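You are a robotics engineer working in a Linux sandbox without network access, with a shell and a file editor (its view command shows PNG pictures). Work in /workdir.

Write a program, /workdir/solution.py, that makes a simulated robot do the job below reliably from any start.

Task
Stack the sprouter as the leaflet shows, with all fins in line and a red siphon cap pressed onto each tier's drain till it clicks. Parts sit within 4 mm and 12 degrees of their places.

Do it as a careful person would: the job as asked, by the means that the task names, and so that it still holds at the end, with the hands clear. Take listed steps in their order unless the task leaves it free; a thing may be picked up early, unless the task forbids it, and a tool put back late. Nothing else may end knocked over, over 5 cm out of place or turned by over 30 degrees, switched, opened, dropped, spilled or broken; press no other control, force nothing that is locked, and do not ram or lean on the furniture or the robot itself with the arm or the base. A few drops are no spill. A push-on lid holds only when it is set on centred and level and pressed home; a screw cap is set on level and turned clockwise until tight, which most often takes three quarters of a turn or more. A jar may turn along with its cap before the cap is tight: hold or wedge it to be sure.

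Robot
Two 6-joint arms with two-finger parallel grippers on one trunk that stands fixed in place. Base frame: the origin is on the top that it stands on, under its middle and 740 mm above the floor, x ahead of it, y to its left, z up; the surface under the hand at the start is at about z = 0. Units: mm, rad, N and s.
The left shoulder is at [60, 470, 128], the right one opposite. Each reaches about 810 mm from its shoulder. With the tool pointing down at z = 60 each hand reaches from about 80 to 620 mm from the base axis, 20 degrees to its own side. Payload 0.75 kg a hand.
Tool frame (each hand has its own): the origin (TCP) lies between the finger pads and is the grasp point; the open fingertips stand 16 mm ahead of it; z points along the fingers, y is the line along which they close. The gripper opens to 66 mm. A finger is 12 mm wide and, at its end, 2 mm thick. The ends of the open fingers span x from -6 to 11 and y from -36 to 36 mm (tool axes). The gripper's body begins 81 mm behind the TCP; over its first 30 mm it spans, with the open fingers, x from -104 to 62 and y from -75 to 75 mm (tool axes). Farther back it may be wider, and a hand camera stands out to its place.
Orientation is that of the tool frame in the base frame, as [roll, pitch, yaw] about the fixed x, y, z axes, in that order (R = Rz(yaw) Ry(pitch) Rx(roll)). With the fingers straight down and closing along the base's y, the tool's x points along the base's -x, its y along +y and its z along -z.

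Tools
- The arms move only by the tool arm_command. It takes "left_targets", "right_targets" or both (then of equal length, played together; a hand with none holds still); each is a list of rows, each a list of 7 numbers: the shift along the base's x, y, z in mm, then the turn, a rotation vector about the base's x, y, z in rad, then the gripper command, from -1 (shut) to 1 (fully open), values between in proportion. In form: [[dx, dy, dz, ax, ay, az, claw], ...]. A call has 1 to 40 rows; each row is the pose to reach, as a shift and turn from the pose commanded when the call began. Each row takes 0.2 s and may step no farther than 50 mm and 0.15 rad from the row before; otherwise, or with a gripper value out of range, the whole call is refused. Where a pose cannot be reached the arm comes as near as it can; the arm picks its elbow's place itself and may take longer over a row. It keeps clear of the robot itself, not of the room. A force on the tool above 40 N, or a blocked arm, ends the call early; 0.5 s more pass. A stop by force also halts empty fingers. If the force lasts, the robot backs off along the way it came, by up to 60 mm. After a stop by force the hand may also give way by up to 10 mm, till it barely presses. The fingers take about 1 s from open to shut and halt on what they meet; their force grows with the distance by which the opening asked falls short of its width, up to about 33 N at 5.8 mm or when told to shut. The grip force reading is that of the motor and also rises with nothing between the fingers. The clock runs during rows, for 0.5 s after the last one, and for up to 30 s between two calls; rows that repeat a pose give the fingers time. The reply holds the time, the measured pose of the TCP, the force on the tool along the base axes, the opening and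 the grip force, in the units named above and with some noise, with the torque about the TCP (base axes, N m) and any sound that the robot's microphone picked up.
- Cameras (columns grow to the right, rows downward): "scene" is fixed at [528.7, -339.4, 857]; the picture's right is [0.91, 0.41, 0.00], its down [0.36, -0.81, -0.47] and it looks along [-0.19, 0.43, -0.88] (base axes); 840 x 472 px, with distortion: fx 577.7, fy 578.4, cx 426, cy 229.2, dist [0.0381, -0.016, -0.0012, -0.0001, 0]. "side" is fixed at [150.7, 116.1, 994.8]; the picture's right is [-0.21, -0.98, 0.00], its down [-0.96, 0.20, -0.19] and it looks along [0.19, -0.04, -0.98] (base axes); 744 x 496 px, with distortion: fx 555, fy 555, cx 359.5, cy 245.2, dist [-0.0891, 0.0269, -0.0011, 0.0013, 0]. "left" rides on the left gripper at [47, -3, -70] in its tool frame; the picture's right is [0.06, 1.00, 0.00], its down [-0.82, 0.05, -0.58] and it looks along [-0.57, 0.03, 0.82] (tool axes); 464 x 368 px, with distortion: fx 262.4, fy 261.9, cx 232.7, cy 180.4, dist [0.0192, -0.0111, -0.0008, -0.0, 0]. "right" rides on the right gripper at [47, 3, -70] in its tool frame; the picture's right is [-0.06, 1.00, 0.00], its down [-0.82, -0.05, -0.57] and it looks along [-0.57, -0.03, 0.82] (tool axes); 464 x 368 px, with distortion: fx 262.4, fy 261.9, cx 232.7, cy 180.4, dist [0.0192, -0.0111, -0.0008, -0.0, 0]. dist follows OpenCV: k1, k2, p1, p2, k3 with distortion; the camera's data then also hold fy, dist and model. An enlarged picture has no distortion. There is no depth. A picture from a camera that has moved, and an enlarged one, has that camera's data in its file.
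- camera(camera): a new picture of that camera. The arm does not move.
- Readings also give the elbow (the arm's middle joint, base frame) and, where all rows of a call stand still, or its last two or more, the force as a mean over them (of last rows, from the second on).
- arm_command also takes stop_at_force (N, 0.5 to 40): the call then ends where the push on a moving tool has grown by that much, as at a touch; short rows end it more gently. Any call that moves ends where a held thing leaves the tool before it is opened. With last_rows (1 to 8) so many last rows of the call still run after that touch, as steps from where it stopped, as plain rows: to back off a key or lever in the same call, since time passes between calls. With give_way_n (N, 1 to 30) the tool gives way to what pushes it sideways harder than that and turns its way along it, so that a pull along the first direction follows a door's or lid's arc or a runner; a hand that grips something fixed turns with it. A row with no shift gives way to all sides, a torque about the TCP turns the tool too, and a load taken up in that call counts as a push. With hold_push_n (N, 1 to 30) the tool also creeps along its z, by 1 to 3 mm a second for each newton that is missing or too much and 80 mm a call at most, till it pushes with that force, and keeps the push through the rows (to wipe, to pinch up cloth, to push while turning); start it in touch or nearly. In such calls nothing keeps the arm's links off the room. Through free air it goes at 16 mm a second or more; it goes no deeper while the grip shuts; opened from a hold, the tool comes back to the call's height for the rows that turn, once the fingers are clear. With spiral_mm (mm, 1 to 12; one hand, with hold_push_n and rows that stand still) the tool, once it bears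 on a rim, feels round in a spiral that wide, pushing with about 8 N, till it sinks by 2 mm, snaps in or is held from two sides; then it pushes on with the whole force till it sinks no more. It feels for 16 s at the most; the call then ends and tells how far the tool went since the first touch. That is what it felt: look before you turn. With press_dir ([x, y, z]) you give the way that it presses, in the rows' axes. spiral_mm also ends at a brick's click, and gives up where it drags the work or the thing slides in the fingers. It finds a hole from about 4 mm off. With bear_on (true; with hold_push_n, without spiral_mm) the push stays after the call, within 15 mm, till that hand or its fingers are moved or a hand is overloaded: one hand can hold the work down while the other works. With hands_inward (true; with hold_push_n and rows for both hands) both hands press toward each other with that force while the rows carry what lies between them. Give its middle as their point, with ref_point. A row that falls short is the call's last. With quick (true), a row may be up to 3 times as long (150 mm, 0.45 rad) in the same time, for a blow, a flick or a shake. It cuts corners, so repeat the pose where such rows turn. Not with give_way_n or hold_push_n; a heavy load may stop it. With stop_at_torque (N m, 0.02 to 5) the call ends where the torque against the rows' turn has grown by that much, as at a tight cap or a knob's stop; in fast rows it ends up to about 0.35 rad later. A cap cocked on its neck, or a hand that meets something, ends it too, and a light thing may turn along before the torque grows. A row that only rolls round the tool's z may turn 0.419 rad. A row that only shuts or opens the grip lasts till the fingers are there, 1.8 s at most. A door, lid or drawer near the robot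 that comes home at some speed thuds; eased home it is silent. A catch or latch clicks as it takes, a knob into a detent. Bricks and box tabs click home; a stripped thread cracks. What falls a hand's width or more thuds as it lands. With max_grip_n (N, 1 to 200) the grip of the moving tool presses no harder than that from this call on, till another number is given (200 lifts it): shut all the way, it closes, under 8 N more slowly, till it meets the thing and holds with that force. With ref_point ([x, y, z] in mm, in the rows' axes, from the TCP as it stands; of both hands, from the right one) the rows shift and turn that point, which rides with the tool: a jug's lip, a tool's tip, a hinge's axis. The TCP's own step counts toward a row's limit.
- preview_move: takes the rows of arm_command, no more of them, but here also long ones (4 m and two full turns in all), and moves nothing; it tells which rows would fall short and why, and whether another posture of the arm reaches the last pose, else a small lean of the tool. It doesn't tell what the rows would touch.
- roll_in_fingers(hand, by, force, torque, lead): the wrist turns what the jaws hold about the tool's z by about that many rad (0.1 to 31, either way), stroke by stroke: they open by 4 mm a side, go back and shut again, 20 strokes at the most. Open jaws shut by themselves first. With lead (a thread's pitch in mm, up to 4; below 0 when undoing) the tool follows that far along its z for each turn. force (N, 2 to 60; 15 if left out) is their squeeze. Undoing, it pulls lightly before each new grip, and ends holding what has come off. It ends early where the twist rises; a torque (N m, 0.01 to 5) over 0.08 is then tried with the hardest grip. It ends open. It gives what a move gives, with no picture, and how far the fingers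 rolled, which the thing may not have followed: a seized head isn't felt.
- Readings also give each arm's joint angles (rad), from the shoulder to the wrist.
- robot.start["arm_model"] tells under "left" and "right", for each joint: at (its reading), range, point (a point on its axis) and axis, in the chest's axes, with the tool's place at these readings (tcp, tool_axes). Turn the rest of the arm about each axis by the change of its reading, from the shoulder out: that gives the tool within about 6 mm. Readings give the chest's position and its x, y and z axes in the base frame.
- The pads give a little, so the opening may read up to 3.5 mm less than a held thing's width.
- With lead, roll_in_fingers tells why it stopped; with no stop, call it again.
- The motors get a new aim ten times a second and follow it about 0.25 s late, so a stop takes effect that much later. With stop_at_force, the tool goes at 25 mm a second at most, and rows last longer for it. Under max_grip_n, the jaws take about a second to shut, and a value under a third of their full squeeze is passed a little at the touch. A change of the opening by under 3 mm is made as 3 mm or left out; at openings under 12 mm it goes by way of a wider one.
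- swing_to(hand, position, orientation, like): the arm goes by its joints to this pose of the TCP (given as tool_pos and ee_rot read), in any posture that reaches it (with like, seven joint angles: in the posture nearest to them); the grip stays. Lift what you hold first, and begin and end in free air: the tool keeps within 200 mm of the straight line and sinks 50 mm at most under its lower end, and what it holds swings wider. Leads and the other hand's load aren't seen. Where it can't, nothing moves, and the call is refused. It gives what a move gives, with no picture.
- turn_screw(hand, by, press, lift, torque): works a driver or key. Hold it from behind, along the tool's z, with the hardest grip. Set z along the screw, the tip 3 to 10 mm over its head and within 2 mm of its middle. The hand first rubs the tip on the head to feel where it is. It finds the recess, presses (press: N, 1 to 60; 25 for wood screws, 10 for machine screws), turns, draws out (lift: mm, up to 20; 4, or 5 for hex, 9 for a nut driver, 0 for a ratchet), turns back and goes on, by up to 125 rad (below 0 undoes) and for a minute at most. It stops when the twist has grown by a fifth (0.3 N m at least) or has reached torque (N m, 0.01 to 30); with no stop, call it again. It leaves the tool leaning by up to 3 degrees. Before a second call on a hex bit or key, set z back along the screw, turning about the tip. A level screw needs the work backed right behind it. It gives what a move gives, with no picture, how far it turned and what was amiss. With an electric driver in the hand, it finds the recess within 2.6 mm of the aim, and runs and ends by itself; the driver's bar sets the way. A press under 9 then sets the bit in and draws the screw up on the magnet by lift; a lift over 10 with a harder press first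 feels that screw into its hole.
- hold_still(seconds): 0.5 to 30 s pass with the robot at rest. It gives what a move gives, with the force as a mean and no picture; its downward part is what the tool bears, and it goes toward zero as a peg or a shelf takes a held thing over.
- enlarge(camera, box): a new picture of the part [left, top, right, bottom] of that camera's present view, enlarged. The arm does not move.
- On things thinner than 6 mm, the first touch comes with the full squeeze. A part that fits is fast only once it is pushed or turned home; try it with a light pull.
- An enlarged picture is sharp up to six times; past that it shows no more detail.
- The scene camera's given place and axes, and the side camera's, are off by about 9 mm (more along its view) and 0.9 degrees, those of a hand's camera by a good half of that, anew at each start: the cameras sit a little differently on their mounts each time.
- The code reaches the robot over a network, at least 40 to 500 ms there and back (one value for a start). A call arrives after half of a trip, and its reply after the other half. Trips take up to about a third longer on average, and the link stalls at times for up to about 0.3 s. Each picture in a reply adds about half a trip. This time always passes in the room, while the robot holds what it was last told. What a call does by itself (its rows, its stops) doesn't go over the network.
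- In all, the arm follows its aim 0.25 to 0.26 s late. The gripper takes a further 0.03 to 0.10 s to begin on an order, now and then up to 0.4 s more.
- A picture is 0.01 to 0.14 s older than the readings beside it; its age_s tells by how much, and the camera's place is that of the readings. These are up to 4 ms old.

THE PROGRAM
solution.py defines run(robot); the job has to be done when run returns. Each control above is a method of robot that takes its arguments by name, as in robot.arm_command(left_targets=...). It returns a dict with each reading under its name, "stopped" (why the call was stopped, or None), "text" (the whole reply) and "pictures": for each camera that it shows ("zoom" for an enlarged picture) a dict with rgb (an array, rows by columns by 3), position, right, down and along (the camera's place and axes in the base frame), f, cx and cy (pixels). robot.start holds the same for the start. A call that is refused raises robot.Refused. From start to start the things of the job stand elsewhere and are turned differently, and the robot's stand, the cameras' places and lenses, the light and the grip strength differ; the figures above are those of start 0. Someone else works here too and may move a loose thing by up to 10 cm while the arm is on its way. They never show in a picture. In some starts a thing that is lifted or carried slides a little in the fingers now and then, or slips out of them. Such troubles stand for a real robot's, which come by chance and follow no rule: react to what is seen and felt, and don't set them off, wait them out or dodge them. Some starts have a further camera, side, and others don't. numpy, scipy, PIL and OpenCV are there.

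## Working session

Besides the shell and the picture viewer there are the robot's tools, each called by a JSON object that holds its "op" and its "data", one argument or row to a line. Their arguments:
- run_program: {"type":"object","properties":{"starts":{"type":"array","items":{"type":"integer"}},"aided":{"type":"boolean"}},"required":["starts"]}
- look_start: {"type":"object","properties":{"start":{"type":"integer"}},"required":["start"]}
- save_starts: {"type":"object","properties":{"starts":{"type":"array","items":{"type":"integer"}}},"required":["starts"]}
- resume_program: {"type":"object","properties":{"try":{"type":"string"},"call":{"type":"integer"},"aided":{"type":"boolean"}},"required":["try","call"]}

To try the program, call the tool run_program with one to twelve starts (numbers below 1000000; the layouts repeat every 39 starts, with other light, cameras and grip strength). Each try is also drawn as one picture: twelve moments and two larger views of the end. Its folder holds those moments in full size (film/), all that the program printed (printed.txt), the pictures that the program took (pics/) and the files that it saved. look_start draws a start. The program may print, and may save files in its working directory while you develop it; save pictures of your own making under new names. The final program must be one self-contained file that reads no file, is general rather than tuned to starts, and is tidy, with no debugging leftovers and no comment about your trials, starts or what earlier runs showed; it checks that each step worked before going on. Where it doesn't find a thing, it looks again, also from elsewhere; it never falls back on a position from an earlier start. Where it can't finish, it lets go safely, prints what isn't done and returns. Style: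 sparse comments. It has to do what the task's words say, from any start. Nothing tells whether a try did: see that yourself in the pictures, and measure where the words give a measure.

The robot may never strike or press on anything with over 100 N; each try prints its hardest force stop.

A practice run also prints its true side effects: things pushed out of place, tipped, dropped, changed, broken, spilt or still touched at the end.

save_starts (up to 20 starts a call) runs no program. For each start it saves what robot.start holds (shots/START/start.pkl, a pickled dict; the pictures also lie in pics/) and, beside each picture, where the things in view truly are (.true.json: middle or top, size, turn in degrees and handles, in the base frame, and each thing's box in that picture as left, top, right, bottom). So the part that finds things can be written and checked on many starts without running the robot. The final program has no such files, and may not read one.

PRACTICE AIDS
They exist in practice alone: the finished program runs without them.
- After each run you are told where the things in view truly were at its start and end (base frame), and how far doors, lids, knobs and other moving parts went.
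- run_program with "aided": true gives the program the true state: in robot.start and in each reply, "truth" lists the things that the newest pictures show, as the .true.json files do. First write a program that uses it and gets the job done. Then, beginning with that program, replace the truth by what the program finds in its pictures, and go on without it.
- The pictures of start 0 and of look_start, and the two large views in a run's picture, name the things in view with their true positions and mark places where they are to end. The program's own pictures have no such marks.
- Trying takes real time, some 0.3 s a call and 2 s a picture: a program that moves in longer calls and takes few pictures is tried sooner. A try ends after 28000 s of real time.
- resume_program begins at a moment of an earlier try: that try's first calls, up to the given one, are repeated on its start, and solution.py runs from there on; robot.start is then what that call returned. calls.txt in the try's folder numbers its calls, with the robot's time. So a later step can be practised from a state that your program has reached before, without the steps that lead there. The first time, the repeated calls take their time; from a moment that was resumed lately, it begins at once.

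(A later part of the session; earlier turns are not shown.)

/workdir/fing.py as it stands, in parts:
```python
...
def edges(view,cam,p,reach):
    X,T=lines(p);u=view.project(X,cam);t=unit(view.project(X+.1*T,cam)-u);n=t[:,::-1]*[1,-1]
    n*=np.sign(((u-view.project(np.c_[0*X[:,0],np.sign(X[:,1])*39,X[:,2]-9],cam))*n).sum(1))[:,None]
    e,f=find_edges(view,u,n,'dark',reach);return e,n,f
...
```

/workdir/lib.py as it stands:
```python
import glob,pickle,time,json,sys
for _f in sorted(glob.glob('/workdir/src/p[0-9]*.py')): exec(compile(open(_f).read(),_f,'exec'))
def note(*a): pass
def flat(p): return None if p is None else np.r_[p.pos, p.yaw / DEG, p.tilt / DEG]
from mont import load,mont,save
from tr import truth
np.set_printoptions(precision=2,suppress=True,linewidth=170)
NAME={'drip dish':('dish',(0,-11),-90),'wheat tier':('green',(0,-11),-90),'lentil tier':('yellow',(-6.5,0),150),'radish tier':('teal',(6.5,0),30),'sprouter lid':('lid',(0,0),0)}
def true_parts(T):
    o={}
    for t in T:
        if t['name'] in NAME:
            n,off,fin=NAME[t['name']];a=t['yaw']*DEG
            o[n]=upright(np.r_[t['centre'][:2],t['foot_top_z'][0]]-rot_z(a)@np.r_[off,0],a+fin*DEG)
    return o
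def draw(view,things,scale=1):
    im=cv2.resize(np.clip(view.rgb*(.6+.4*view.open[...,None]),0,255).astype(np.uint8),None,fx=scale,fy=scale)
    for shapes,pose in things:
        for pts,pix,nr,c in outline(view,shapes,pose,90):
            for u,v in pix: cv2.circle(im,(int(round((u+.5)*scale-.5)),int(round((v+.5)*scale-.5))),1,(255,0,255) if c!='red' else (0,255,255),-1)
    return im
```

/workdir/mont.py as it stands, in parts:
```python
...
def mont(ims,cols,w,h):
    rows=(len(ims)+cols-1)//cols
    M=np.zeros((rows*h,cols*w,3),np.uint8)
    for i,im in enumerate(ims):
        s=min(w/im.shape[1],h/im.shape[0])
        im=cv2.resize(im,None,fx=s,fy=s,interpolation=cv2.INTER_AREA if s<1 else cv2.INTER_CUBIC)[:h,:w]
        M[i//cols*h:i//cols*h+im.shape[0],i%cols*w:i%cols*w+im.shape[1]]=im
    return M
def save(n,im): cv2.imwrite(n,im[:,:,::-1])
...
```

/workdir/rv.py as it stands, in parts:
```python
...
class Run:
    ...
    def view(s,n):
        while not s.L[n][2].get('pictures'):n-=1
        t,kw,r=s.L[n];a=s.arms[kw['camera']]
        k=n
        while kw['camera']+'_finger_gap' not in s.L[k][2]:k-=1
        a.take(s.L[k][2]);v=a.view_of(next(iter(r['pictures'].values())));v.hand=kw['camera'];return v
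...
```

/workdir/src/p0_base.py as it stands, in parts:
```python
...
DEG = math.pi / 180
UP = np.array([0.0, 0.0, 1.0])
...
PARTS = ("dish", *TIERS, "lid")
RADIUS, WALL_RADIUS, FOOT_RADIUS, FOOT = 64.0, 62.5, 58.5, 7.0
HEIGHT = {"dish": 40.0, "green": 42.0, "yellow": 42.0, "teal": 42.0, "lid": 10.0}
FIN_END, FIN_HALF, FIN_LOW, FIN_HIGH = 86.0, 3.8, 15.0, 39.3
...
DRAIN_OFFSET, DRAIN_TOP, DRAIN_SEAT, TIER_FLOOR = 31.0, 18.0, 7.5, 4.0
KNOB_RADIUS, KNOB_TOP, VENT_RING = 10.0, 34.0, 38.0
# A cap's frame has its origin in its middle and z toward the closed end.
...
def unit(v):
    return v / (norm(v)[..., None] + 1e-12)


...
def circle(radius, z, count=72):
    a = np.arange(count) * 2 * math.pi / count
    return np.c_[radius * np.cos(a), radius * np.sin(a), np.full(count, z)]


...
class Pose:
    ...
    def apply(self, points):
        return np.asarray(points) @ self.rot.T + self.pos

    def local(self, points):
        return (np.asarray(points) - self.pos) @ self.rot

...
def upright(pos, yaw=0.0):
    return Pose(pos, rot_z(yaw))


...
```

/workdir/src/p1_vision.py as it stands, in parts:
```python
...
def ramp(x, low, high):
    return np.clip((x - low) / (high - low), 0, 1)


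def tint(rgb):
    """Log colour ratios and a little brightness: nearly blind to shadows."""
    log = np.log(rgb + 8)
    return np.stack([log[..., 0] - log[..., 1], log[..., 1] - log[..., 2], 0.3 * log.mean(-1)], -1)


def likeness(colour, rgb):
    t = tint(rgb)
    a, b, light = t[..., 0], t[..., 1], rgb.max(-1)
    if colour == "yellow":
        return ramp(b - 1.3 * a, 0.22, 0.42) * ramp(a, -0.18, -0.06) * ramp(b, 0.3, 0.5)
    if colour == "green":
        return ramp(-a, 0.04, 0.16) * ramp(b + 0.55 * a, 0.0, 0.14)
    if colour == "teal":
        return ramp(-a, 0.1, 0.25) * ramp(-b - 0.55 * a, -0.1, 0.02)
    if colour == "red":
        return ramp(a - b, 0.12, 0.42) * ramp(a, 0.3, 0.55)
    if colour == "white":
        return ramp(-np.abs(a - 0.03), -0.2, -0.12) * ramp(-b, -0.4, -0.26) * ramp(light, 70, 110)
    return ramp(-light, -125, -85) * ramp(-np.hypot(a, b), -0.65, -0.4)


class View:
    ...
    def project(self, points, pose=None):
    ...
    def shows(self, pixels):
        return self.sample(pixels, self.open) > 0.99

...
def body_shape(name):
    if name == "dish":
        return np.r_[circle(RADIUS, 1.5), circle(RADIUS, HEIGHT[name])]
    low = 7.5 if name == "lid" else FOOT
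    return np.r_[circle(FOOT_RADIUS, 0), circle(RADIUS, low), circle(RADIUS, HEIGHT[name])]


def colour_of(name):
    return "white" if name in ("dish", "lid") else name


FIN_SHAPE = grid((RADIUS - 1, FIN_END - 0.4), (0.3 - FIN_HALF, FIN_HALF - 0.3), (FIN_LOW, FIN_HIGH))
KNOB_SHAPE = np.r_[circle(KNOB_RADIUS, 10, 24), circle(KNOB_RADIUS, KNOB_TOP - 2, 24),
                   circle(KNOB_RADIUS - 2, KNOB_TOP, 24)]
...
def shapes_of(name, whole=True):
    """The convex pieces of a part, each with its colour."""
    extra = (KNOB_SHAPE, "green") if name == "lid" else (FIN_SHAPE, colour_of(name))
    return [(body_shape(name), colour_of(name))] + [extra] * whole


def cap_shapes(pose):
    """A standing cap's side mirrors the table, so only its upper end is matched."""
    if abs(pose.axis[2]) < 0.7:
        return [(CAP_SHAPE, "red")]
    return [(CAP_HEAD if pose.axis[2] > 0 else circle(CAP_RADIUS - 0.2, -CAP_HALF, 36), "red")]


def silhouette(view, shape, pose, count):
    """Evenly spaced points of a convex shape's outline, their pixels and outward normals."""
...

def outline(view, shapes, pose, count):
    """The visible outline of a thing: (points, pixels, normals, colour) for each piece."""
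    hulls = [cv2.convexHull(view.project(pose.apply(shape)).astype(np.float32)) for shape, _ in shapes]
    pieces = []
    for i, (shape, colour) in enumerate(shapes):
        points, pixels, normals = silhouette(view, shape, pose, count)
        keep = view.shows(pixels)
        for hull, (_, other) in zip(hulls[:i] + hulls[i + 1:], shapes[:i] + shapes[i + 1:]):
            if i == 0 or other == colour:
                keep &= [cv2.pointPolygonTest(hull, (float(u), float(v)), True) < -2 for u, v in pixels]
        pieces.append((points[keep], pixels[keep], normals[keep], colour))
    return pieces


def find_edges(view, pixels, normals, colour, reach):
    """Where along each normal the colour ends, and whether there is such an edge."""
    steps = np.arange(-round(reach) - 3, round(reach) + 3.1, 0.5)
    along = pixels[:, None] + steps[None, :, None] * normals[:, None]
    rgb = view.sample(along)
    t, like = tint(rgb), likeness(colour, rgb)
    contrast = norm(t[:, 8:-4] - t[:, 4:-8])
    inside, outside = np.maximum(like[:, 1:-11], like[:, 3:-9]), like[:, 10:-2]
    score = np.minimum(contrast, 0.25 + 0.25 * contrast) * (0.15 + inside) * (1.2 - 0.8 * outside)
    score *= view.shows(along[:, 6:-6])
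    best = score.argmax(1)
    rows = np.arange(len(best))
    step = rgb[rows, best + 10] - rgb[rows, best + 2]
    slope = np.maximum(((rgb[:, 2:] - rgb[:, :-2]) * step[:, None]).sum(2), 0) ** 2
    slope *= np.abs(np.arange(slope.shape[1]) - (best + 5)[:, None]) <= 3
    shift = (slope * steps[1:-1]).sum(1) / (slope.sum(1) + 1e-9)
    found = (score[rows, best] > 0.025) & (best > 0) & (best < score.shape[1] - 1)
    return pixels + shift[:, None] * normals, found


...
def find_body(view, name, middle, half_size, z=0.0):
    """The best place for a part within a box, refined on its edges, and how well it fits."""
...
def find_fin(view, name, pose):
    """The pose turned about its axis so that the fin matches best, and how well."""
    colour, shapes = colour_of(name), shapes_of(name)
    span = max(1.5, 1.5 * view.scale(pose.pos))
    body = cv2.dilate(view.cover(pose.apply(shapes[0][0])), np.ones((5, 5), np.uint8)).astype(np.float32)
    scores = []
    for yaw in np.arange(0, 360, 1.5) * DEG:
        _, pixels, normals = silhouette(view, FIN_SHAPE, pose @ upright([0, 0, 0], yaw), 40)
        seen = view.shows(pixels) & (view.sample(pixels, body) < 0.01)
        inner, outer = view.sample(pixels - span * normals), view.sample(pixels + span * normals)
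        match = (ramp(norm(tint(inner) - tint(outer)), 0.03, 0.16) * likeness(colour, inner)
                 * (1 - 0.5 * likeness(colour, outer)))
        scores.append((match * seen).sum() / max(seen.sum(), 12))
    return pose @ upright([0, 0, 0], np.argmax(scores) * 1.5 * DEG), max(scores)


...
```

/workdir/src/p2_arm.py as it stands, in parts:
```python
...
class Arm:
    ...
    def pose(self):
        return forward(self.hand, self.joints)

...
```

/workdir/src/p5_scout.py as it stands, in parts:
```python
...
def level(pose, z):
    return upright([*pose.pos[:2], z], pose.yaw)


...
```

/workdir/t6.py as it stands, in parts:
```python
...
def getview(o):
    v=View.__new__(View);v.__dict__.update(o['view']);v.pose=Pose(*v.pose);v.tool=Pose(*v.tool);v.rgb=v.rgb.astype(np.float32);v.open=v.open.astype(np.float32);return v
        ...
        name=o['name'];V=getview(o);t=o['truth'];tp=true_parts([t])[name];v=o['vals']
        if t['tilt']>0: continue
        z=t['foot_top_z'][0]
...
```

```bash
cd /workdir && python3 - <<'E'
import re
p='src/p0_base.py';s=open(p).read()
s=s.replace("RADIUS, WALL_RADIUS, FOOT_RADIUS, FOOT = 64.0, 62.5, 58.5, 7.0","RADIUS, WALL_RADIUS, MOUTH_RADIUS, FOOT_RADIUS, FOOT = 64.0, 62.5, 61.0, 58.5, 7.0")
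s=s.replace("KNOB_RADIUS, KNOB_TOP, VENT_RING = 10.0, 34.0, 38.0","KNOB_RADIUS, KNOB_TOP, VENT_RING = 12.0, 34.0, 38.0")
open(p,'w').write(s)
E
sed -n 98,125p src/p1_vision.py
cat > q8.py <<'E'
from t6 import *
ims=[]
L=[o for o in S if o['name']=='lid']
for o in [x for x in L if x['tag']=='inspect'][::16][:3]+[x for x in L if x['tag']=='confirm'][::12][:3]:
    V=getview(o);p=true_parts([o['truth']])['lid']
    p,f=find_body(V,'lid',p.pos,(15,15));p=level(p,0)
    im=draw(V,[(shapes_of('lid'),p)],2);c=V.project(p.pos+15*UP).astype(int)*2
    c=np.clip(c,[232,187],np.array(im.shape[1::-1])-[232,187])
    ims.append(im[c[1]-187:c[1]+187,c[0]-232:c[0]+232])
save('v/a.png',mont(ims,3,464,374))
E
python3 q8.py
```

```text
def colour_of(name):
    return "white" if name in ("dish", "lid") else name


FIN_SHAPE = grid((RADIUS - 1, FIN_END - 0.4), (0.3 - FIN_HALF, FIN_HALF - 0.3), (FIN_LOW, FIN_HIGH))
KNOB_SHAPE = np.r_[circle(KNOB_RADIUS, 10, 24), circle(KNOB_RADIUS, KNOB_TOP - 2, 24),
                   circle(KNOB_RADIUS - 2, KNOB_TOP, 24)]
CAP_HEAD = np.r_[circle(CAP_RADIUS, CAP_HALF - 3, 36), circle(CAP_RADIUS - 2.7, CAP_HALF, 36)]
CAP_SHAPE = np.r_[circle(CAP_RADIUS - 0.2, -CAP_HALF, 36), CAP_HEAD]


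def shapes_of(name, whole=True):
    """The convex pieces of a part, each with its colour."""
    extra = (KNOB_SHAPE, "green") if name == "lid" else (FIN_SHAPE, colour_of(name))
    return [(body_shape(name), colour_of(name))] + [extra] * whole


def cap_shapes(pose):
    """A standing cap's side mirrors the table, so only its upper end is matched."""
    if abs(pose.axis[2]) < 0.7:
        return [(CAP_SHAPE, "red")]
    return [(CAP_HEAD if pose.axis[2] > 0 else circle(CAP_RADIUS - 0.2, -CAP_HALF, 36), "red")]


def silhouette(view, shape, pose, count):
    """Evenly spaced points of a convex shape's outline, their pixels and outward normals."""
    flat = view.project(pose.apply(shape))
    order = cv2.convexHull(flat.astype(np.float32), returnPoints=False)[:, 0]
```

View /workdir/v/a.png

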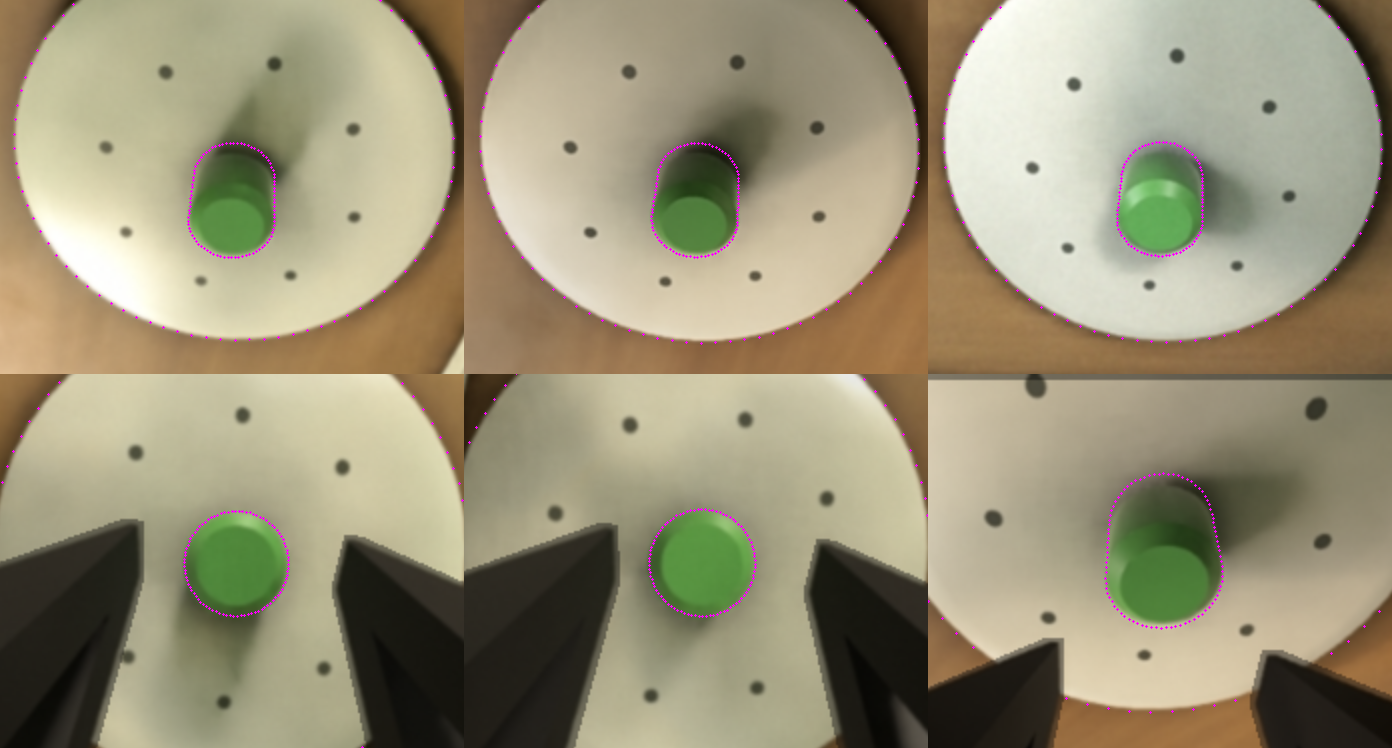

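```bash
cd /workdir && python3 - <<'E'
p='src/p1_vision.py';s=open(p).read()
s=s.replace('''KNOB_SHAPE = np.r_[circle(KNOB_RADIUS, 10, 24), circle(KNOB_RADIUS, KNOB_TOP - 2, 24),
                   circle(KNOB_RADIUS - 2, KNOB_TOP, 24)]''','''KNOB_HEAD = np.r_[circle(KNOB_RADIUS, KNOB_TOP - 2.5, 36), circle(KNOB_RADIUS - 2.3, KNOB_TOP, 36)]''')
s=s.replace('''    extra = (KNOB_SHAPE, "green") if name == "lid" else (FIN_SHAPE, colour_of(name))
    return [(body_shape(name), colour_of(name))] + [extra] * whole
''','''    shapes = [(body_shape(name), colour_of(name))]
    if whole and name == "lid":
        return shapes + [(KNOB_HEAD, "green")]
    return shapes + [(FIN_SHAPE, colour_of(name)), (circle(MOUTH_RADIUS, HEIGHT[name]), "mouth")] * whole
''')
old=s[s.index("def outline("):s.index("def find_edges(")]
new='''def outline(view, shapes, pose, count):
    """The visible outline of a thing: (points, pixels, normals, colour) for each piece."""
    hulls = [cv2.convexHull(view.project(pose.apply(shape)).astype(np.float32)) for shape, _ in shapes]
    pieces = []
    for i, (shape, colour) in enumerate(shapes):
        points, pixels, normals = silhouette(view, shape, pose, count)
        keep = view.shows(pixels)
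        if colour == "mouth":
            keep &= unit(points[:, :2]) @ pose.local(view.pose.pos)[:2] > MOUTH_RADIUS - SLACK
            normals = -normals
        for k, (hull, (_, other)) in enumerate(zip(hulls, shapes)):
            if k != i and other == colour:
                keep &= [cv2.pointPolygonTest(hull, (float(u), float(v)), True) < -2 for u, v in pixels]
        if i == 0 and shapes[-1][1] == "mouth" and pose.pos[2] > LOWZ:
            keep &= points[:, 2] > 14
        pieces.append((points[keep], pixels[keep], normals[keep], colour))
    return pieces


'''
s=s.replace(old,"SLACK, LOWZ = 30, 20\n"+new)
s=s.replace('''    t, like = tint(rgb), likeness(colour, rgb)
''','''    t = tint(rgb)
    like = ramp(t[..., 2], t[..., 2].min(1)[:, None], t[..., 2].max(1)[:, None] + 1e-6) if colour == "mouth" else likeness(colour, rgb)
''')
open(p,'w').write(s)
E
for sl in 0 30 70 200; do for lz in 20 -20; do sed -i "s/^SLACK, LOWZ = .*/SLACK, LOWZ = $sl, $lz/" src/p1_vision.py; echo $sl $lz; python3 t6.py | tail -8; done; done
```

```text
0 20
dish 0 10 mean [-0.29  0.92  0.74  0.95  0.85  0.74] sd [0.29 0.89 0.95 0.04 0.16 0.98] max [2.75 2.62]
green 0 10 mean [-0.32  0.4   0.28  0.97  0.92  0.13] sd [0.43 0.14 0.47 0.03 0.09 0.5 ] max [0.58 1.19]
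green 1 32 mean [-0.2   0.85  0.23  0.93  0.8   0.75] sd [0.59 0.95 0.65 0.05 0.21 0.94] max [5.06 4.44]
yellow 0 16 mean [0.75 1.   0.35 0.85 0.84 1.87] sd [0.36 0.52 0.47 0.07 0.22 0.65] max [2.11 2.99]
yellow 1 36 mean [-0.07  1.19  2.39  0.83  0.76  1.26] sd [ 1.04  0.72 14.97  0.13  0.19  0.74] max [3.04 2.9 ]
teal 0 13 mean [-0.23  1.17  0.23  0.93  0.74  1.07] sd [0.38 2.05 0.68 0.04 0.23 2.  ] max [8.1  7.82]
teal 1 67 mean [0.1  0.77 0.16 0.92 0.7  0.96] sd [0.7  1.08 0.97 0.08 0.22 1.37] max [4.97 7.26]
lid 0 64 mean [-0.99  0.22  0.16  0.9   1.   -0.74] sd [0.34 0.12 0.4  0.03 0.   0.43] max [0.54 0.5 ]
0 -20
dish 0 10 mean [-0.38  1.03  0.76  0.96  0.85  0.77] sd [0.47 0.82 0.79 0.03 0.16 0.99] max [2.75 2.62]
green 0 10 mean [-0.27  0.44  0.28  0.97  0.92  0.22] sd [0.41 0.11 0.48 0.03 0.09 0.46] max [0.58 1.18]
green 1 32 mean [-0.2   0.85  0.23  0.93  0.8   0.75] sd [0.59 0.95 0.65 0.05 0.21 0.94] max [5.06 4.44]
yellow 0 16 mean [0.33 1.18 0.33 0.85 0.84 1.65] sd [1.08 0.61 0.5  0.08 0.22 0.86] max [2.11 2.99]
yellow 1 36 mean [-0.07  1.19  2.39  0.83  0.76  1.26] sd [ 1.04  0.72 14.97  0.13  0.19  0.74] max [3.04 2.9 ]
teal 0 13 mean [-0.21  1.18  0.24  0.94  0.74  1.11] sd [0.4  2.04 0.68 0.04 0.23 1.99] max [8.1  7.82]
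teal 1 67 mean [0.1  0.77 0.16 0.92 0.7  0.96] sd [0.7  1.08 0.97 0.08 0.22 1.37] max [4.97 7.26]
lid 0 64 mean [-0.99  0.22  0.16  0.9   1.   -0.74] sd [0.34 0.12 0.4  0.03 0.   0.43] max [0.54 0.5 ]
30 20
dish 0 10 mean [-0.29  0.84  0.72  0.93  0.85  0.65] sd [0.28 0.74 0.95 0.05 0.16 0.85] max [2.34 2.22]
green 0 10 mean [-0.34  0.42  0.28  0.96  0.92  0.12] sd [0.42 0.16 0.47 0.04 0.09 0.48] max [0.72 1.15]
green 1 32 mean [-0.19  0.79  0.24  0.91  0.8   0.69] sd [0.5  0.94 0.64 0.07 0.21 0.98] max [5.05 4.42]
yellow 0 16 mean [0.68 1.04 0.29 0.79 0.84 1.84] sd [0.4  0.68 0.5  0.05 0.22 0.88] max [2.28 4.06]
yellow 1 36 mean [-0.2   1.24  2.36  0.81  0.76  1.19] sd [ 1.17  0.79 14.92  0.13  0.19  0.95] max [3.09 3.58]
teal 0 13 mean [-0.23  1.25  0.23  0.91  0.74  1.16] sd [0.38 2.03 0.68 0.05 0.23 1.97] max [8.1  7.81]
teal 1 67 mean [0.01 0.64 0.16 0.9  0.7  0.73] sd [0.54 0.94 0.97 0.09 0.22 0.96] max [5.73 4.9 ]
lid 0 64 mean [-0.99  0.22  0.16  0.9   1.   -0.74] sd [0.34 0.12 0.4  0.03 0.   0.43] max [0.54 0.5 ]
30 -20
dish 0 10 mean [-0.37  0.94  0.76  0.94  0.85  0.68] sd [0.42 0.67 0.8  0.05 0.16 0.86] max [2.34 2.22]
green 0 10 mean [-0.33  0.43  0.28  0.96  0.92  0.14] sd [0.41 0.13 0.48 0.04 0.09 0.46] max [0.72 1.09]
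green 1 32 mean [-0.19  0.79  0.24  0.91  0.8   0.69] sd [0.5  0.94 0.64 0.07 0.21 0.98] max [5.05 4.42]
yellow 0 16 mean [0.19 1.29 0.28 0.79 0.84 1.63] sd [1.2  0.73 0.49 0.05 0.22 1.16] max [2.28 4.06]
yellow 1 36 mean [-0.2   1.24  2.36  0.81  0.76  1.19] sd [ 1.17  0.79 14.92  0.13  0.19  0.95] max [3.09 3.58]
teal 0 13 mean [-0.22  1.26  0.23  0.91  0.74  1.18] sd [0.39 2.02 0.68 0.05 0.23 1.97] max [8.1  7.81]
teal 1 67 mean [0.01 0.64 0.16 0.9  0.7  0.73] sd [0.54 0.94 0.97 0.09 0.22 0.96] max [5.73 4.9 ]
lid 0 64 mean [-0.99  0.22  0.16  0.9   1.   -0.74] sd [0.34 0.12 0.4  0.03 0.   0.43] max [0.54 0.5 ]
70 20
dish 0 10 mean [-0.34  0.81  0.73  0.91  0.85  0.57] sd [0.27 0.71 0.94 0.06 0.16 0.79] max [2.25 2.04]
green 0 10 mean [-0.41  0.39  0.28  0.95  0.92  0.02] sd [0.42 0.13 0.47 0.04 0.09 0.48] max [0.57 1.08]
green 1 32 mean [-0.24  0.71  0.25  0.89  0.8   0.55] sd [0.43 0.92 0.63 0.07 0.21 0.94] max [4.97 4.13]
yellow 0 16 mean [0.49 1.05 0.31 0.76 0.84 1.66] sd [0.43 0.71 0.49 0.06 0.22 0.88] max [2.47 3.69]
yellow 1 36 mean [-0.12  1.06  2.39  0.81  0.76  1.07] sd [ 0.82  0.75 14.94  0.12  0.19  0.85] max [3.08 3.18]
teal 0 13 mean [-0.4   1.22  0.22  0.87  0.74  0.97] sd [0.5  2.04 0.69 0.07 0.23 1.87] max [8.09 7.25]
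teal 1 67 mean [-0.04  0.43  0.14  0.89  0.7   0.45] sd [0.47 0.33 0.95 0.09 0.22 0.7 ] max [1.65 1.83]
lid 0 64 mean [-0.99  0.22  0.16  0.9   1.   -0.74] sd [0.34 0.12 0.4  0.03 0.   0.43] max [0.54 0.5 ]
70 -20
dish 0 10 mean [-0.42  0.89  0.78  0.91  0.85  0.57] sd [0.38 0.66 0.8  0.06 0.16 0.8 ] max [2.25 2.04]
green 0 10 mean [-0.44  0.38  0.28  0.95  0.92 -0.01] sd [0.42 0.1  0.48 0.04 0.09 0.46] max [0.53 0.96]
green 1 32 mean [-0.24  0.71  0.25  0.89  0.8   0.55] sd [0.43 0.92 0.63 0.07 0.21 0.94] max [4.97 4.13]
yellow 0 16 mean [-0.07  1.24  0.27  0.76  0.84  1.31] sd [1.13 0.8  0.52 0.05 0.22 1.18] max [2.47 3.69]
yellow 1 36 mean [-0.12  1.06  2.39  0.81  0.76  1.07] sd [ 0.82  0.75 14.94  0.12  0.19  0.85] max [3.08 3.18]
teal 0 13 mean [-0.4   1.23  0.23  0.88  0.74  0.97] sd [0.5  2.04 0.69 0.07 0.23 1.88] max [8.09 7.25]
teal 1 67 mean [-0.04  0.43  0.14  0.89  0.7   0.45] sd [0.47 0.33 0.95 0.09 0.22 0.7 ] max [1.65 1.83]
lid 0 64 mean [-0.99  0.22  0.16  0.9   1.   -0.74] sd [0.34 0.12 0.4  0.03 0.   0.43] max [0.54 0.5 ]
200 20
dish 0 10 mean [-0.39  0.81  0.73  0.83  0.85  0.52] sd [0.26 0.71 0.94 0.04 0.16 0.81] max [2.22 2.03]
green 0 10 mean [-0.5   0.38  0.29  0.9   0.92 -0.08] sd [0.45 0.13 0.47 0.03 0.09 0.51] max [0.55 1.01]
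green 1 32 mean [-0.32  0.56  0.23  0.87  0.8   0.3 ] sd [0.37 0.49 0.62 0.05 0.21 0.65] max [2.04 1.91]
yellow 0 16 mean [0.17 1.03 0.34 0.77 0.84 1.32] sd [0.44 0.57 0.49 0.04 0.22 0.88] max [2.39 3.9 ]
yellow 1 36 mean [-0.22  0.93  2.43  0.8   0.76  0.82] sd [ 0.66  0.62 14.95  0.11  0.19  0.85] max [2.63 2.87]
teal 0 13 mean [-0.37  0.64  0.16  0.87  0.74  0.35] sd [0.4  0.5  0.57 0.03 0.23 0.56] max [1.85 1.33]
teal 1 67 mean [-0.1   0.39  0.18  0.83  0.7   0.34] sd [0.46 0.29 0.98 0.08 0.22 0.66] max [1.58 1.69]
lid 0 64 mean [-0.99  0.22  0.16  0.9   1.   -0.74] sd [0.34 0.12 0.4  0.03 0.   0.43] max [0.54 0.5 ]
200 -20
dish 0 10 mean [-0.46  0.91  0.78  0.83  0.85  0.56] sd [0.36 0.64 0.8  0.02 0.16 0.8 ] max [2.22 2.03]
green 0 10 mean [-0.52  0.36  0.29  0.89  0.92 -0.12] sd [0.43 0.09 0.48 0.03 0.09 0.47] max [0.49 0.87]
green 1 32 mean [-0.32  0.56  0.23  0.87  0.8   0.3 ] sd [0.37 0.49 0.62 0.05 0.21 0.65] max [2.04 1.91]
yellow 0 16 mean [-0.22  1.07  0.33  0.76  0.84  0.97] sd [0.93 0.66 0.5  0.05 0.22 1.14] max [2.39 3.9 ]
yellow 1 36 mean [-0.22  0.93  2.43  0.8   0.76  0.82] sd [ 0.66  0.62 14.95  0.11  0.19  0.85] max [2.63 2.87]
teal 0 13 mean [-0.36  0.66  0.16  0.87  0.74  0.37] sd [0.41 0.49 0.57 0.04 0.23 0.56] max [1.85 1.33]
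teal 1 67 mean [-0.1   0.39  0.18  0.83  0.7   0.34] sd [0.46 0.29 0.98 0.08 0.22 0.66] max [1.58 1.69]
lid 0 64 mean [-0.99  0.22  0.16  0.9   1.   -0.74] sd [0.34 0.12 0.4  0.03 0.   0.43] max [0.54 0.5 ]
```

```bash
cd /workdir && sed -i "s/^SLACK, LOWZ = .*/SLACK, LOWZ = 200, 20/" src/p1_vision.py && python3 t6.py | head -24
```

```text
016_start0 236 yellow 0.0 [-0.2   1.62  0.29  0.76  0.91  1.61]
016_start0 313 yellow 68.0 [-0.07  2.63 90.82  0.2   0.42  2.87]
016_start0 316 yellow 68.0 [-0.53  1.87 -0.47  0.84  0.64  1.56]
016_start0 367 yellow 0.0 [0.02 1.77 0.31 0.73 0.83 1.99]
016_start0 503 teal 0.0 [-0.86  1.85 -0.59  0.84  0.72  1.21]
016_start0 854 teal 103.0 [0.53 0.92 3.03 0.63 0.51 1.55]
016_start0 1056 teal 103.0 [0.56 0.82 3.12 0.63 0.52 1.48]
016_start0 1070 teal 103.0 [0.43 0.83 3.15 0.64 0.5  1.35]
016_start0 1093 teal 103.0 [0.46 0.78 3.03 0.64 0.5  1.33]
016_start0 1120 teal 103.0 [0.58 0.82 3.22 0.64 0.52 1.5 ]
016_start1 596 yellow 68.0 [-1.86  1.06  0.18  0.77  0.82 -0.67]
016_start4 65 dish 0.0 [-0.46  2.22  0.54  0.83  0.71  2.03]
016_start4 124 dish 0.0 [-0.43  2.06  0.06  0.82  0.71  1.87]
016_start4 495 yellow 68.0 [-0.99  1.9   0.04  0.82  0.91  1.14]
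016_start4 868 teal 103.0 [-0.43  1.58  0.35  0.93  1.    1.33]
016_start5 428 green 33.0 [-0.78  1.94 -0.6   0.84  0.57  1.38]
016_start5 508 green 33.0 [-0.7   2.04 -0.94  0.82  0.55  1.59]
016_start5 244 yellow 0.0 [1.22 2.39 0.44 0.68 0.98 3.9 ]
016_start5 285 yellow 68.0 [-0.8   2.16 -0.18  0.8   0.88  1.61]
016_start5 895 yellow 68.0 [-2.11  1.66 -0.06  0.78  0.91 -0.26]
016_start14 202 green 33.0 [-0.29  1.55  0.74  0.86  0.98  1.44]
016_start14 259 yellow 0.0 [0.24 1.73 0.74 0.78 0.87 2.17]
016_start14 358 yellow 68.0 [ 0.2   1.91 -0.32  0.82  0.64  2.33]
dish 0 10 mean [-0.39  0.81  0.73  0.83  0.85  0.52] sd [0.26 0.71 0.94 0.04 0.16 0.81] max [2.22 2.03]
```

View /workdir/v/a.png

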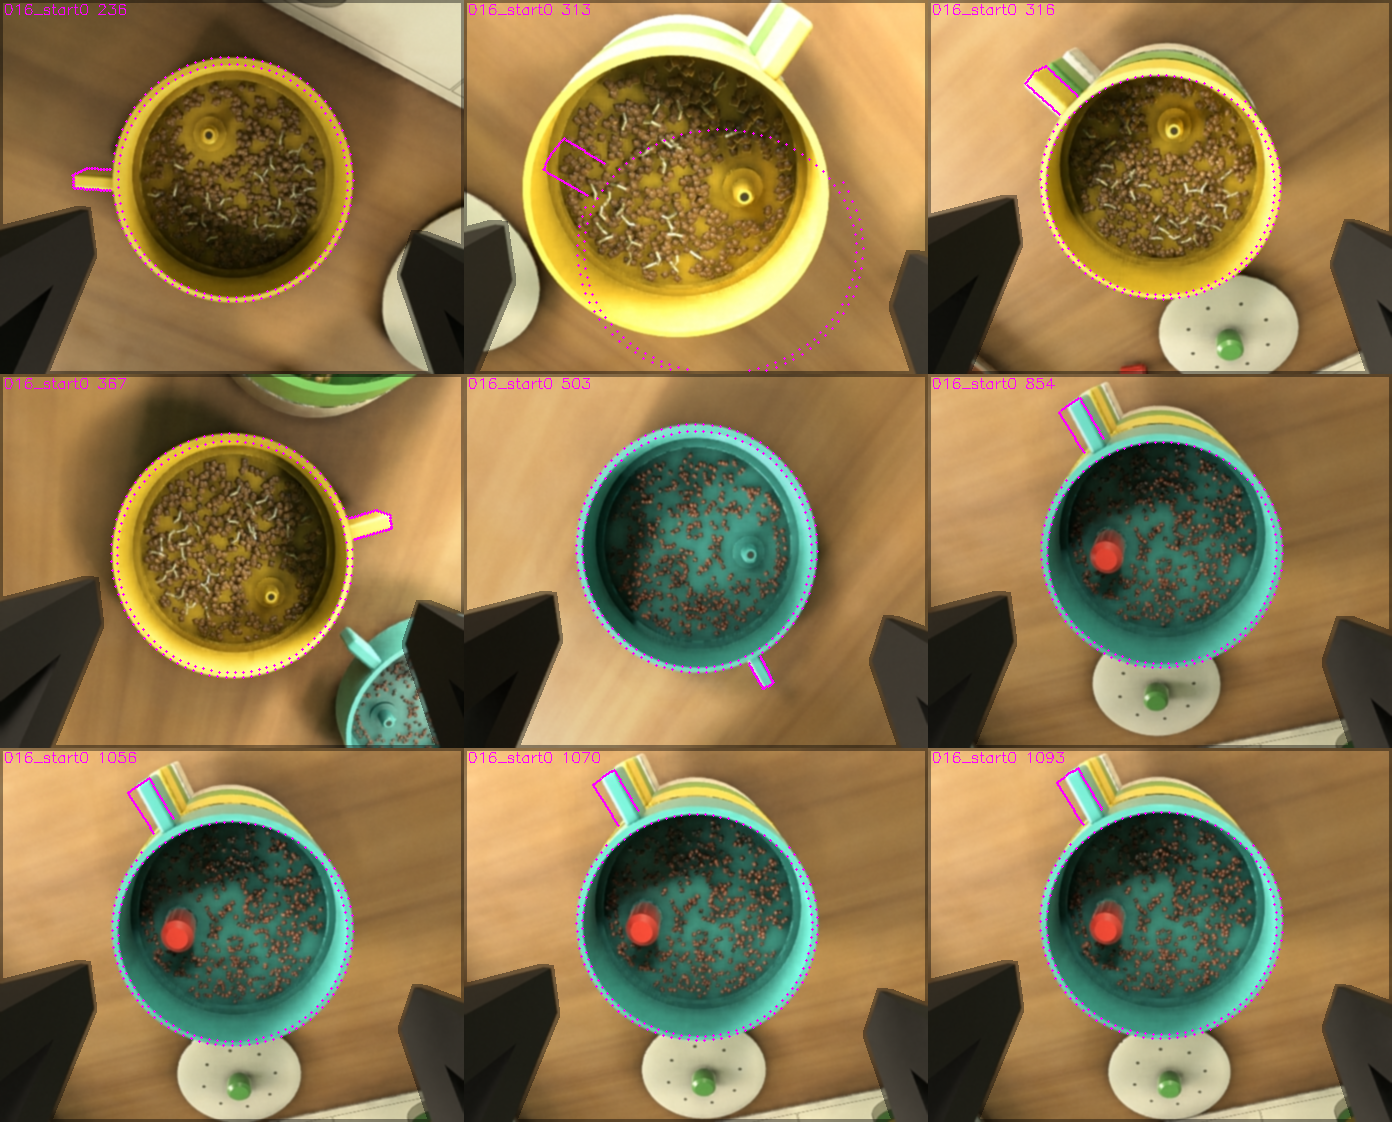

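```bash
cd /workdir && python3 - <<'E'
p='src/p1_vision.py';s=open(p).read()
old=s[s.index("def shapes_of("):s.index("def cap_shapes(")]
new='''def top_shapes(name):
    """A part's upper edges. Its sides are left out: they mirror what is around them."""
    rim = (circle(RADIUS - DR, HEIGHT[name]), colour_of(name))
    if name == "lid":
        return [rim, (KNOB_HEAD, "green")]
    return [rim, (FIN_SHAPE[FIN_SHAPE[:, 2] == FIN_HIGH], colour_of(name)), (circle(MOUTH_RADIUS - DM, HEIGHT[name]), "mouth")]


def shapes_of(name, whole=True):
    return top_shapes(name) if whole else [(body_shape(name), colour_of(name))]


'''
s=s.replace(old,new)
s=s.replace('''            keep &= unit(points[:, :2]) @ pose.local(view.pose.pos)[:2] > MOUTH_RADIUS - SLACK
''','')
s=s.replace('''        if i == 0 and shapes[-1][1] == "mouth" and pose.pos[2] > LOWZ:
            keep &= points[:, 2] > 14
''','')
s=s.replace("SLACK, LOWZ = 200, 20","DR, DM = 0, 0")
s=s.replace("colour, shapes = colour_of(name), shapes_of(name)\n","colour, shapes = colour_of(name), shapes_of(name, False)\n")
open(p,'w').write(s)
E
sed -i "s/        if t\['tilt'\]>0: continue/        if t['tilt']>0 or o['n']==313: continue/" t6.py
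for v in "0, 0" "0.3, 0" "0.3, 0.3" "0.3, -0.3" "0.3, 0.6"; do sed -i "s/^DR, DM = .*/DR, DM = $v/" src/p1_vision.py; echo $v; python3 t6.py | tail -8; done
```

```text
0, 0
dish 0 10 mean [-0.5   0.44  0.86  0.66  0.85 -0.01] sd [0.24 0.13 1.   0.07 0.16 0.21] max [0.69 0.31]
green 0 10 mean [-0.57  0.27  0.21  0.84  0.92 -0.27] sd [0.44 0.11 0.52 0.07 0.09 0.46] max [0.51 0.76]
green 1 32 mean [-0.32  0.31  0.03  0.81  0.8   0.02] sd [0.35 0.18 0.79 0.07 0.21 0.37] max [0.84 0.81]
yellow 0 16 mean [-0.15  0.86  0.54  0.74  0.84  0.81] sd [0.58 0.71 0.62 0.07 0.22 0.75] max [2.23 2.51]
yellow 1 35 mean [ 0.05  0.48 -0.13  0.79  0.77  0.59] sd [0.36 0.29 0.75 0.05 0.19 0.51] max [1.17 1.95]
teal 0 13 mean [-0.42  0.52  0.25  0.81  0.74  0.16] sd [0.41 0.36 0.52 0.04 0.23 0.37] max [1.28 0.75]
teal 1 67 mean [-0.12  0.3  -0.05  0.78  0.7   0.21] sd [0.45 0.21 0.68 0.08 0.22 0.64] max [0.77 1.42]
lid 0 64 mean [-0.26  0.22  0.16  0.93  1.   -0.01] sd [0.31 0.14 0.4  0.02 0.   0.39] max [0.66 1.07]
0.3, 0
dish 0 10 mean [0.08 0.87 0.95 0.63 0.85 1.05] sd [0.44 0.57 1.09 0.07 0.16 0.81] max [2.07 2.72]
green 0 10 mean [0.15 0.42 0.18 0.79 0.92 0.62] sd [0.5  0.27 0.52 0.07 0.09 0.53] max [1.05 1.36]
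green 1 32 mean [0.32 0.53 0.05 0.77 0.8  0.92] sd [0.44 0.28 0.92 0.06 0.21 0.54] max [1.09 1.86]
yellow 0 16 mean [0.21 1.64 0.62 0.64 0.84 2.03] sd [0.8  1.4  0.81 0.08 0.22 1.48] max [5.38 4.79]
yellow 1 35 mean [ 0.36  1.12 -0.24  0.68  0.77  1.61] sd [0.83 0.89 0.91 0.07 0.19 0.87] max [4.23 4.  ]
teal 0 13 mean [0.3  1.   0.14 0.76 0.74 1.42] sd [0.49 0.65 0.56 0.06 0.23 0.81] max [2.3  3.03]
teal 1 67 mean [ 0.56  0.5  -0.06  0.72  0.7   1.11] sd [0.55 0.26 0.66 0.08 0.22 0.61] max [1.18 2.96]
lid 0 64 mean [0.7  0.25 0.16 0.94 1.   0.98] sd [0.33 0.16 0.4  0.02 0.   0.43] max [0.73 2.13]
0.3, 0.3
dish 0 10 mean [0.51 0.37 0.89 0.64 0.85 0.92] sd [0.24 0.13 1.02 0.06 0.16 0.17] max [0.57 1.1 ]
green 0 10 mean [0.37 0.42 0.18 0.83 0.92 0.83] sd [0.44 0.16 0.54 0.07 0.09 0.42] max [0.78 1.69]
green 1 32 mean [0.66 0.44 0.05 0.82 0.8  1.15] sd [0.38 0.31 0.79 0.06 0.21 0.46] max [1.38 2.26]
yellow 0 16 mean [0.74 0.91 0.59 0.74 0.84 1.76] sd [0.59 0.86 0.63 0.07 0.22 0.9 ] max [2.94 3.51]
yellow 1 35 mean [ 0.77  0.8  -0.16  0.77  0.77  1.66] sd [0.66 0.88 0.88 0.07 0.19 0.65] max [4.02 3.75]
teal 0 13 mean [0.65 0.65 0.27 0.81 0.74 1.38] sd [0.37 0.37 0.53 0.04 0.23 0.46] max [1.41 2.14]
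teal 1 67 mean [ 0.88  0.37 -0.04  0.77  0.7   1.29] sd [0.45 0.22 0.67 0.07 0.22 0.61] max [0.84 2.52]
lid 0 64 mean [0.7  0.25 0.16 0.94 1.   0.98] sd [0.33 0.16 0.4  0.02 0.   0.43] max [0.73 2.13]
0.3, -0.3
dish 0 10 mean [-0.22  1.23  1.11  0.56  0.85  1.15] sd [0.72 0.65 1.14 0.06 0.16 1.18] max [2.26 3.55]
green 0 10 mean [-0.    0.84  0.09  0.65  0.92  0.94] sd [0.91 0.35 0.58 0.07 0.09 0.97] max [1.66 1.96]
green 1 32 mean [ 0.27  0.97 -0.03  0.63  0.8   1.35] sd [0.69 0.51 1.07 0.07 0.21 1.  ] max [2.16 3.63]
yellow 0 16 mean [0.13 1.92 0.63 0.54 0.84 2.27] sd [0.97 0.89 0.82 0.06 0.22 1.64] max [3.73 4.49]
yellow 1 35 mean [ 0.04  1.83 -0.32  0.55  0.77  2.08] sd [0.99 1.23 0.86 0.05 0.19 1.81] max [6.04 6.75]
teal 0 13 mean [0.19 1.74 0.13 0.59 0.74 2.14] sd [0.74 0.95 0.54 0.06 0.23 0.92] max [3.43 3.41]
teal 1 67 mean [ 0.71  0.93 -0.13  0.6   0.7   1.75] sd [1.21 0.61 0.73 0.07 0.22 1.61] max [2.72 7.72]
lid 0 64 mean [0.7  0.25 0.16 0.94 1.   0.98] sd [0.33 0.16 0.4  0.02 0.   0.43] max [0.73 2.13]
0.3, 0.6
dish 0 10 mean [0.85 0.42 0.78 0.65 0.85 1.32] sd [0.21 0.21 0.94 0.07 0.16 0.23] max [0.83 1.74]
green 0 10 mean [0.81 0.48 0.2  0.83 0.92 1.34] sd [0.45 0.25 0.55 0.07 0.09 0.42] max [1.15 2.09]
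green 1 32 mean [ 1.06  0.47 -0.01  0.82  0.8   1.59] sd [0.36 0.29 0.74 0.06 0.21 0.43] max [1.56 2.46]
yellow 0 16 mean [1.45 0.63 0.48 0.78 0.84 2.15] sd [0.47 0.65 0.68 0.06 0.22 0.6 ] max [2.36 3.62]
yellow 1 35 mean [ 1.3   0.69 -0.16  0.8   0.77  2.07] sd [0.71 0.86 0.89 0.07 0.19 0.55] max [4.11 3.75]
teal 0 13 mean [1.05 0.56 0.33 0.8  0.74 1.68] sd [0.34 0.24 0.51 0.05 0.23 0.39] max [0.91 2.49]
teal 1 67 mean [ 1.22  0.49 -0.    0.78  0.7   1.77] sd [0.41 0.27 0.66 0.08 0.22 0.45] max [1.26 2.6 ]
lid 0 64 mean [0.7  0.25 0.16 0.94 1.   0.98] sd [0.33 0.16 0.4  0.02 0.   0.43] max [0.73 2.13]
```

```bash
cd /workdir && for v in "0, 0.2"; do sed -i "s/^DR, DM = .*/DR, DM = $v/" src/p1_vision.py; echo $v; python3 t6.py | tail -8; done; head -5 runs/016_start5/notes.txt | cut -c1-200; grep -h "moved " runs/016*/notes.txt | grep -v Trying| head -20; cat t4.py | head -40
cat > q9.py <<'E'
from rv import *
R=Run('016_start14');V=R.view(498)
ims=[draw(V,[(shapes_of('teal',False),upright([272.5,104.6,103]))]),draw(V,[(shapes_of('teal'),upright([278.5,94,103],-178*DEG))])]
save('v/a.png',mont(ims,2,696,552))
E
python3 q9.py
```

```text
0, 0.2
dish 0 10 mean [-0.3   0.47  0.81  0.66  0.85  0.22] sd [0.24 0.24 0.95 0.07 0.16 0.21] max [1.04 0.61]
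green 0 10 mean [-0.32  0.34  0.2   0.85  0.92  0.05] sd [0.48 0.1  0.53 0.07 0.09 0.43] max [0.47 1.03]
green 1 32 mean [-0.08  0.32 -0.04  0.82  0.8   0.27] sd [0.32 0.15 0.68 0.06 0.21 0.31] max [0.68 1.06]
yellow 0 16 mean [0.23 0.55 0.47 0.78 0.84 0.84] sd [0.48 0.47 0.65 0.06 0.22 0.51] max [1.73 2.06]
yellow 1 35 mean [ 0.32  0.35 -0.11  0.81  0.77  0.71] sd [0.33 0.24 0.74 0.05 0.19 0.38] max [0.99 1.62]
teal 0 13 mean [-0.2   0.43  0.29  0.82  0.74  0.28] sd [0.38 0.2  0.52 0.04 0.23 0.28] max [0.88 0.74]
teal 1 67 mean [ 0.1   0.36 -0.02  0.79  0.7   0.5 ] sd [0.42 0.21 0.68 0.07 0.22 0.54] max [0.72 1.56]
lid 0 64 mean [-0.26  0.22  0.16  0.93  1.   -0.01] sd [0.31 0.14 0.4  0.02 0.   0.39] max [0.66 1.07]
[26] calibrated right 9 [-1.  -0.4  0.1  3.7 -0.   1.9] ['green', 'yellow', 'dish', 'lid', 'teal']
[50] calibrated left 9 [ 0.6 -0.1 -0.  -0.7 -1.6  1.9] ['dish', 'green', 'lid', 'teal', 'yellow']
[50] tied [-0.7 -0.3] [  -1.8    2.4 -264.3 -254.4    0.4    1.4   -0.6   -0.2    2.4    0.9]
[50] leaflet [580. 103.   0.   0.   0.] 0.52
[50] cap spot [336.3  -7.3   9. ] 14
[272] moved yellow [422.9 142.7   0.  148.5   0. ]
[514] moved teal [239.4 252.8  -0.    0.    0. ]
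[498] moved teal [272.5 104.6 103.   57.    0. ]
[1013] moved teal [247.   72.4 103.  -48.    0. ]
[1071] moved teal [280.   48.8 103.    0.    0. ]
[1125] moved teal [297.1  25.9 103.   -0.    0. ]
[1188] moved teal [308.5  20.2 103.  123.    0. ]
from lib import *
class Rb: pass
def load_cal(run,h):
    L=[x for x in pickle.load(open(glob.glob(f'runs/{run}*')[0]+'/log.pkl','rb')) if x[0]!='mark']
    rb=Rb();rb.start=L[0][2];A=Arm(rb,h,Room());P=[];Rd=[]
    for t,kw,r in L[1:]:
        if t=='arm_command':A.take(r)
        if t=='camera' and kw['camera']==h and len(P)<9:P.append(r['pictures'][h]);Rd.append(A.read)
    return L,A,P,Rd
if __name__=='__main__':
  for h in sys.argv[2:]:
    L,A,P,Rd=load_cal(sys.argv[1],h);T=true_parts(L[0][2]['truth'])
    t=time.time();seen,parts=adjust(A,P,Rd)
    m=A.given_mount.inverse()@A.mount
    print(h,len(seen),A.offsets/DEG,m.pos,turn_vector(m.rot)/DEG,' '.join(n+str((p.pos-T[n].pos)[:2].round(1)) for n,p in parts.items()),round(time.time()-t))
    ims=[]
    for p in P:
        v=A.view_of(p);S=sightings(v);print({n:(np.round(q.pos-T[n].pos).tolist(),round(f,2)) for n,(q,f) in S.items()})
        ims.append(draw(v,[(shapes_of(n,False),q) for n,q in parts.items()]))
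    save('v/a.png',mont(ims,3,464,368))
```

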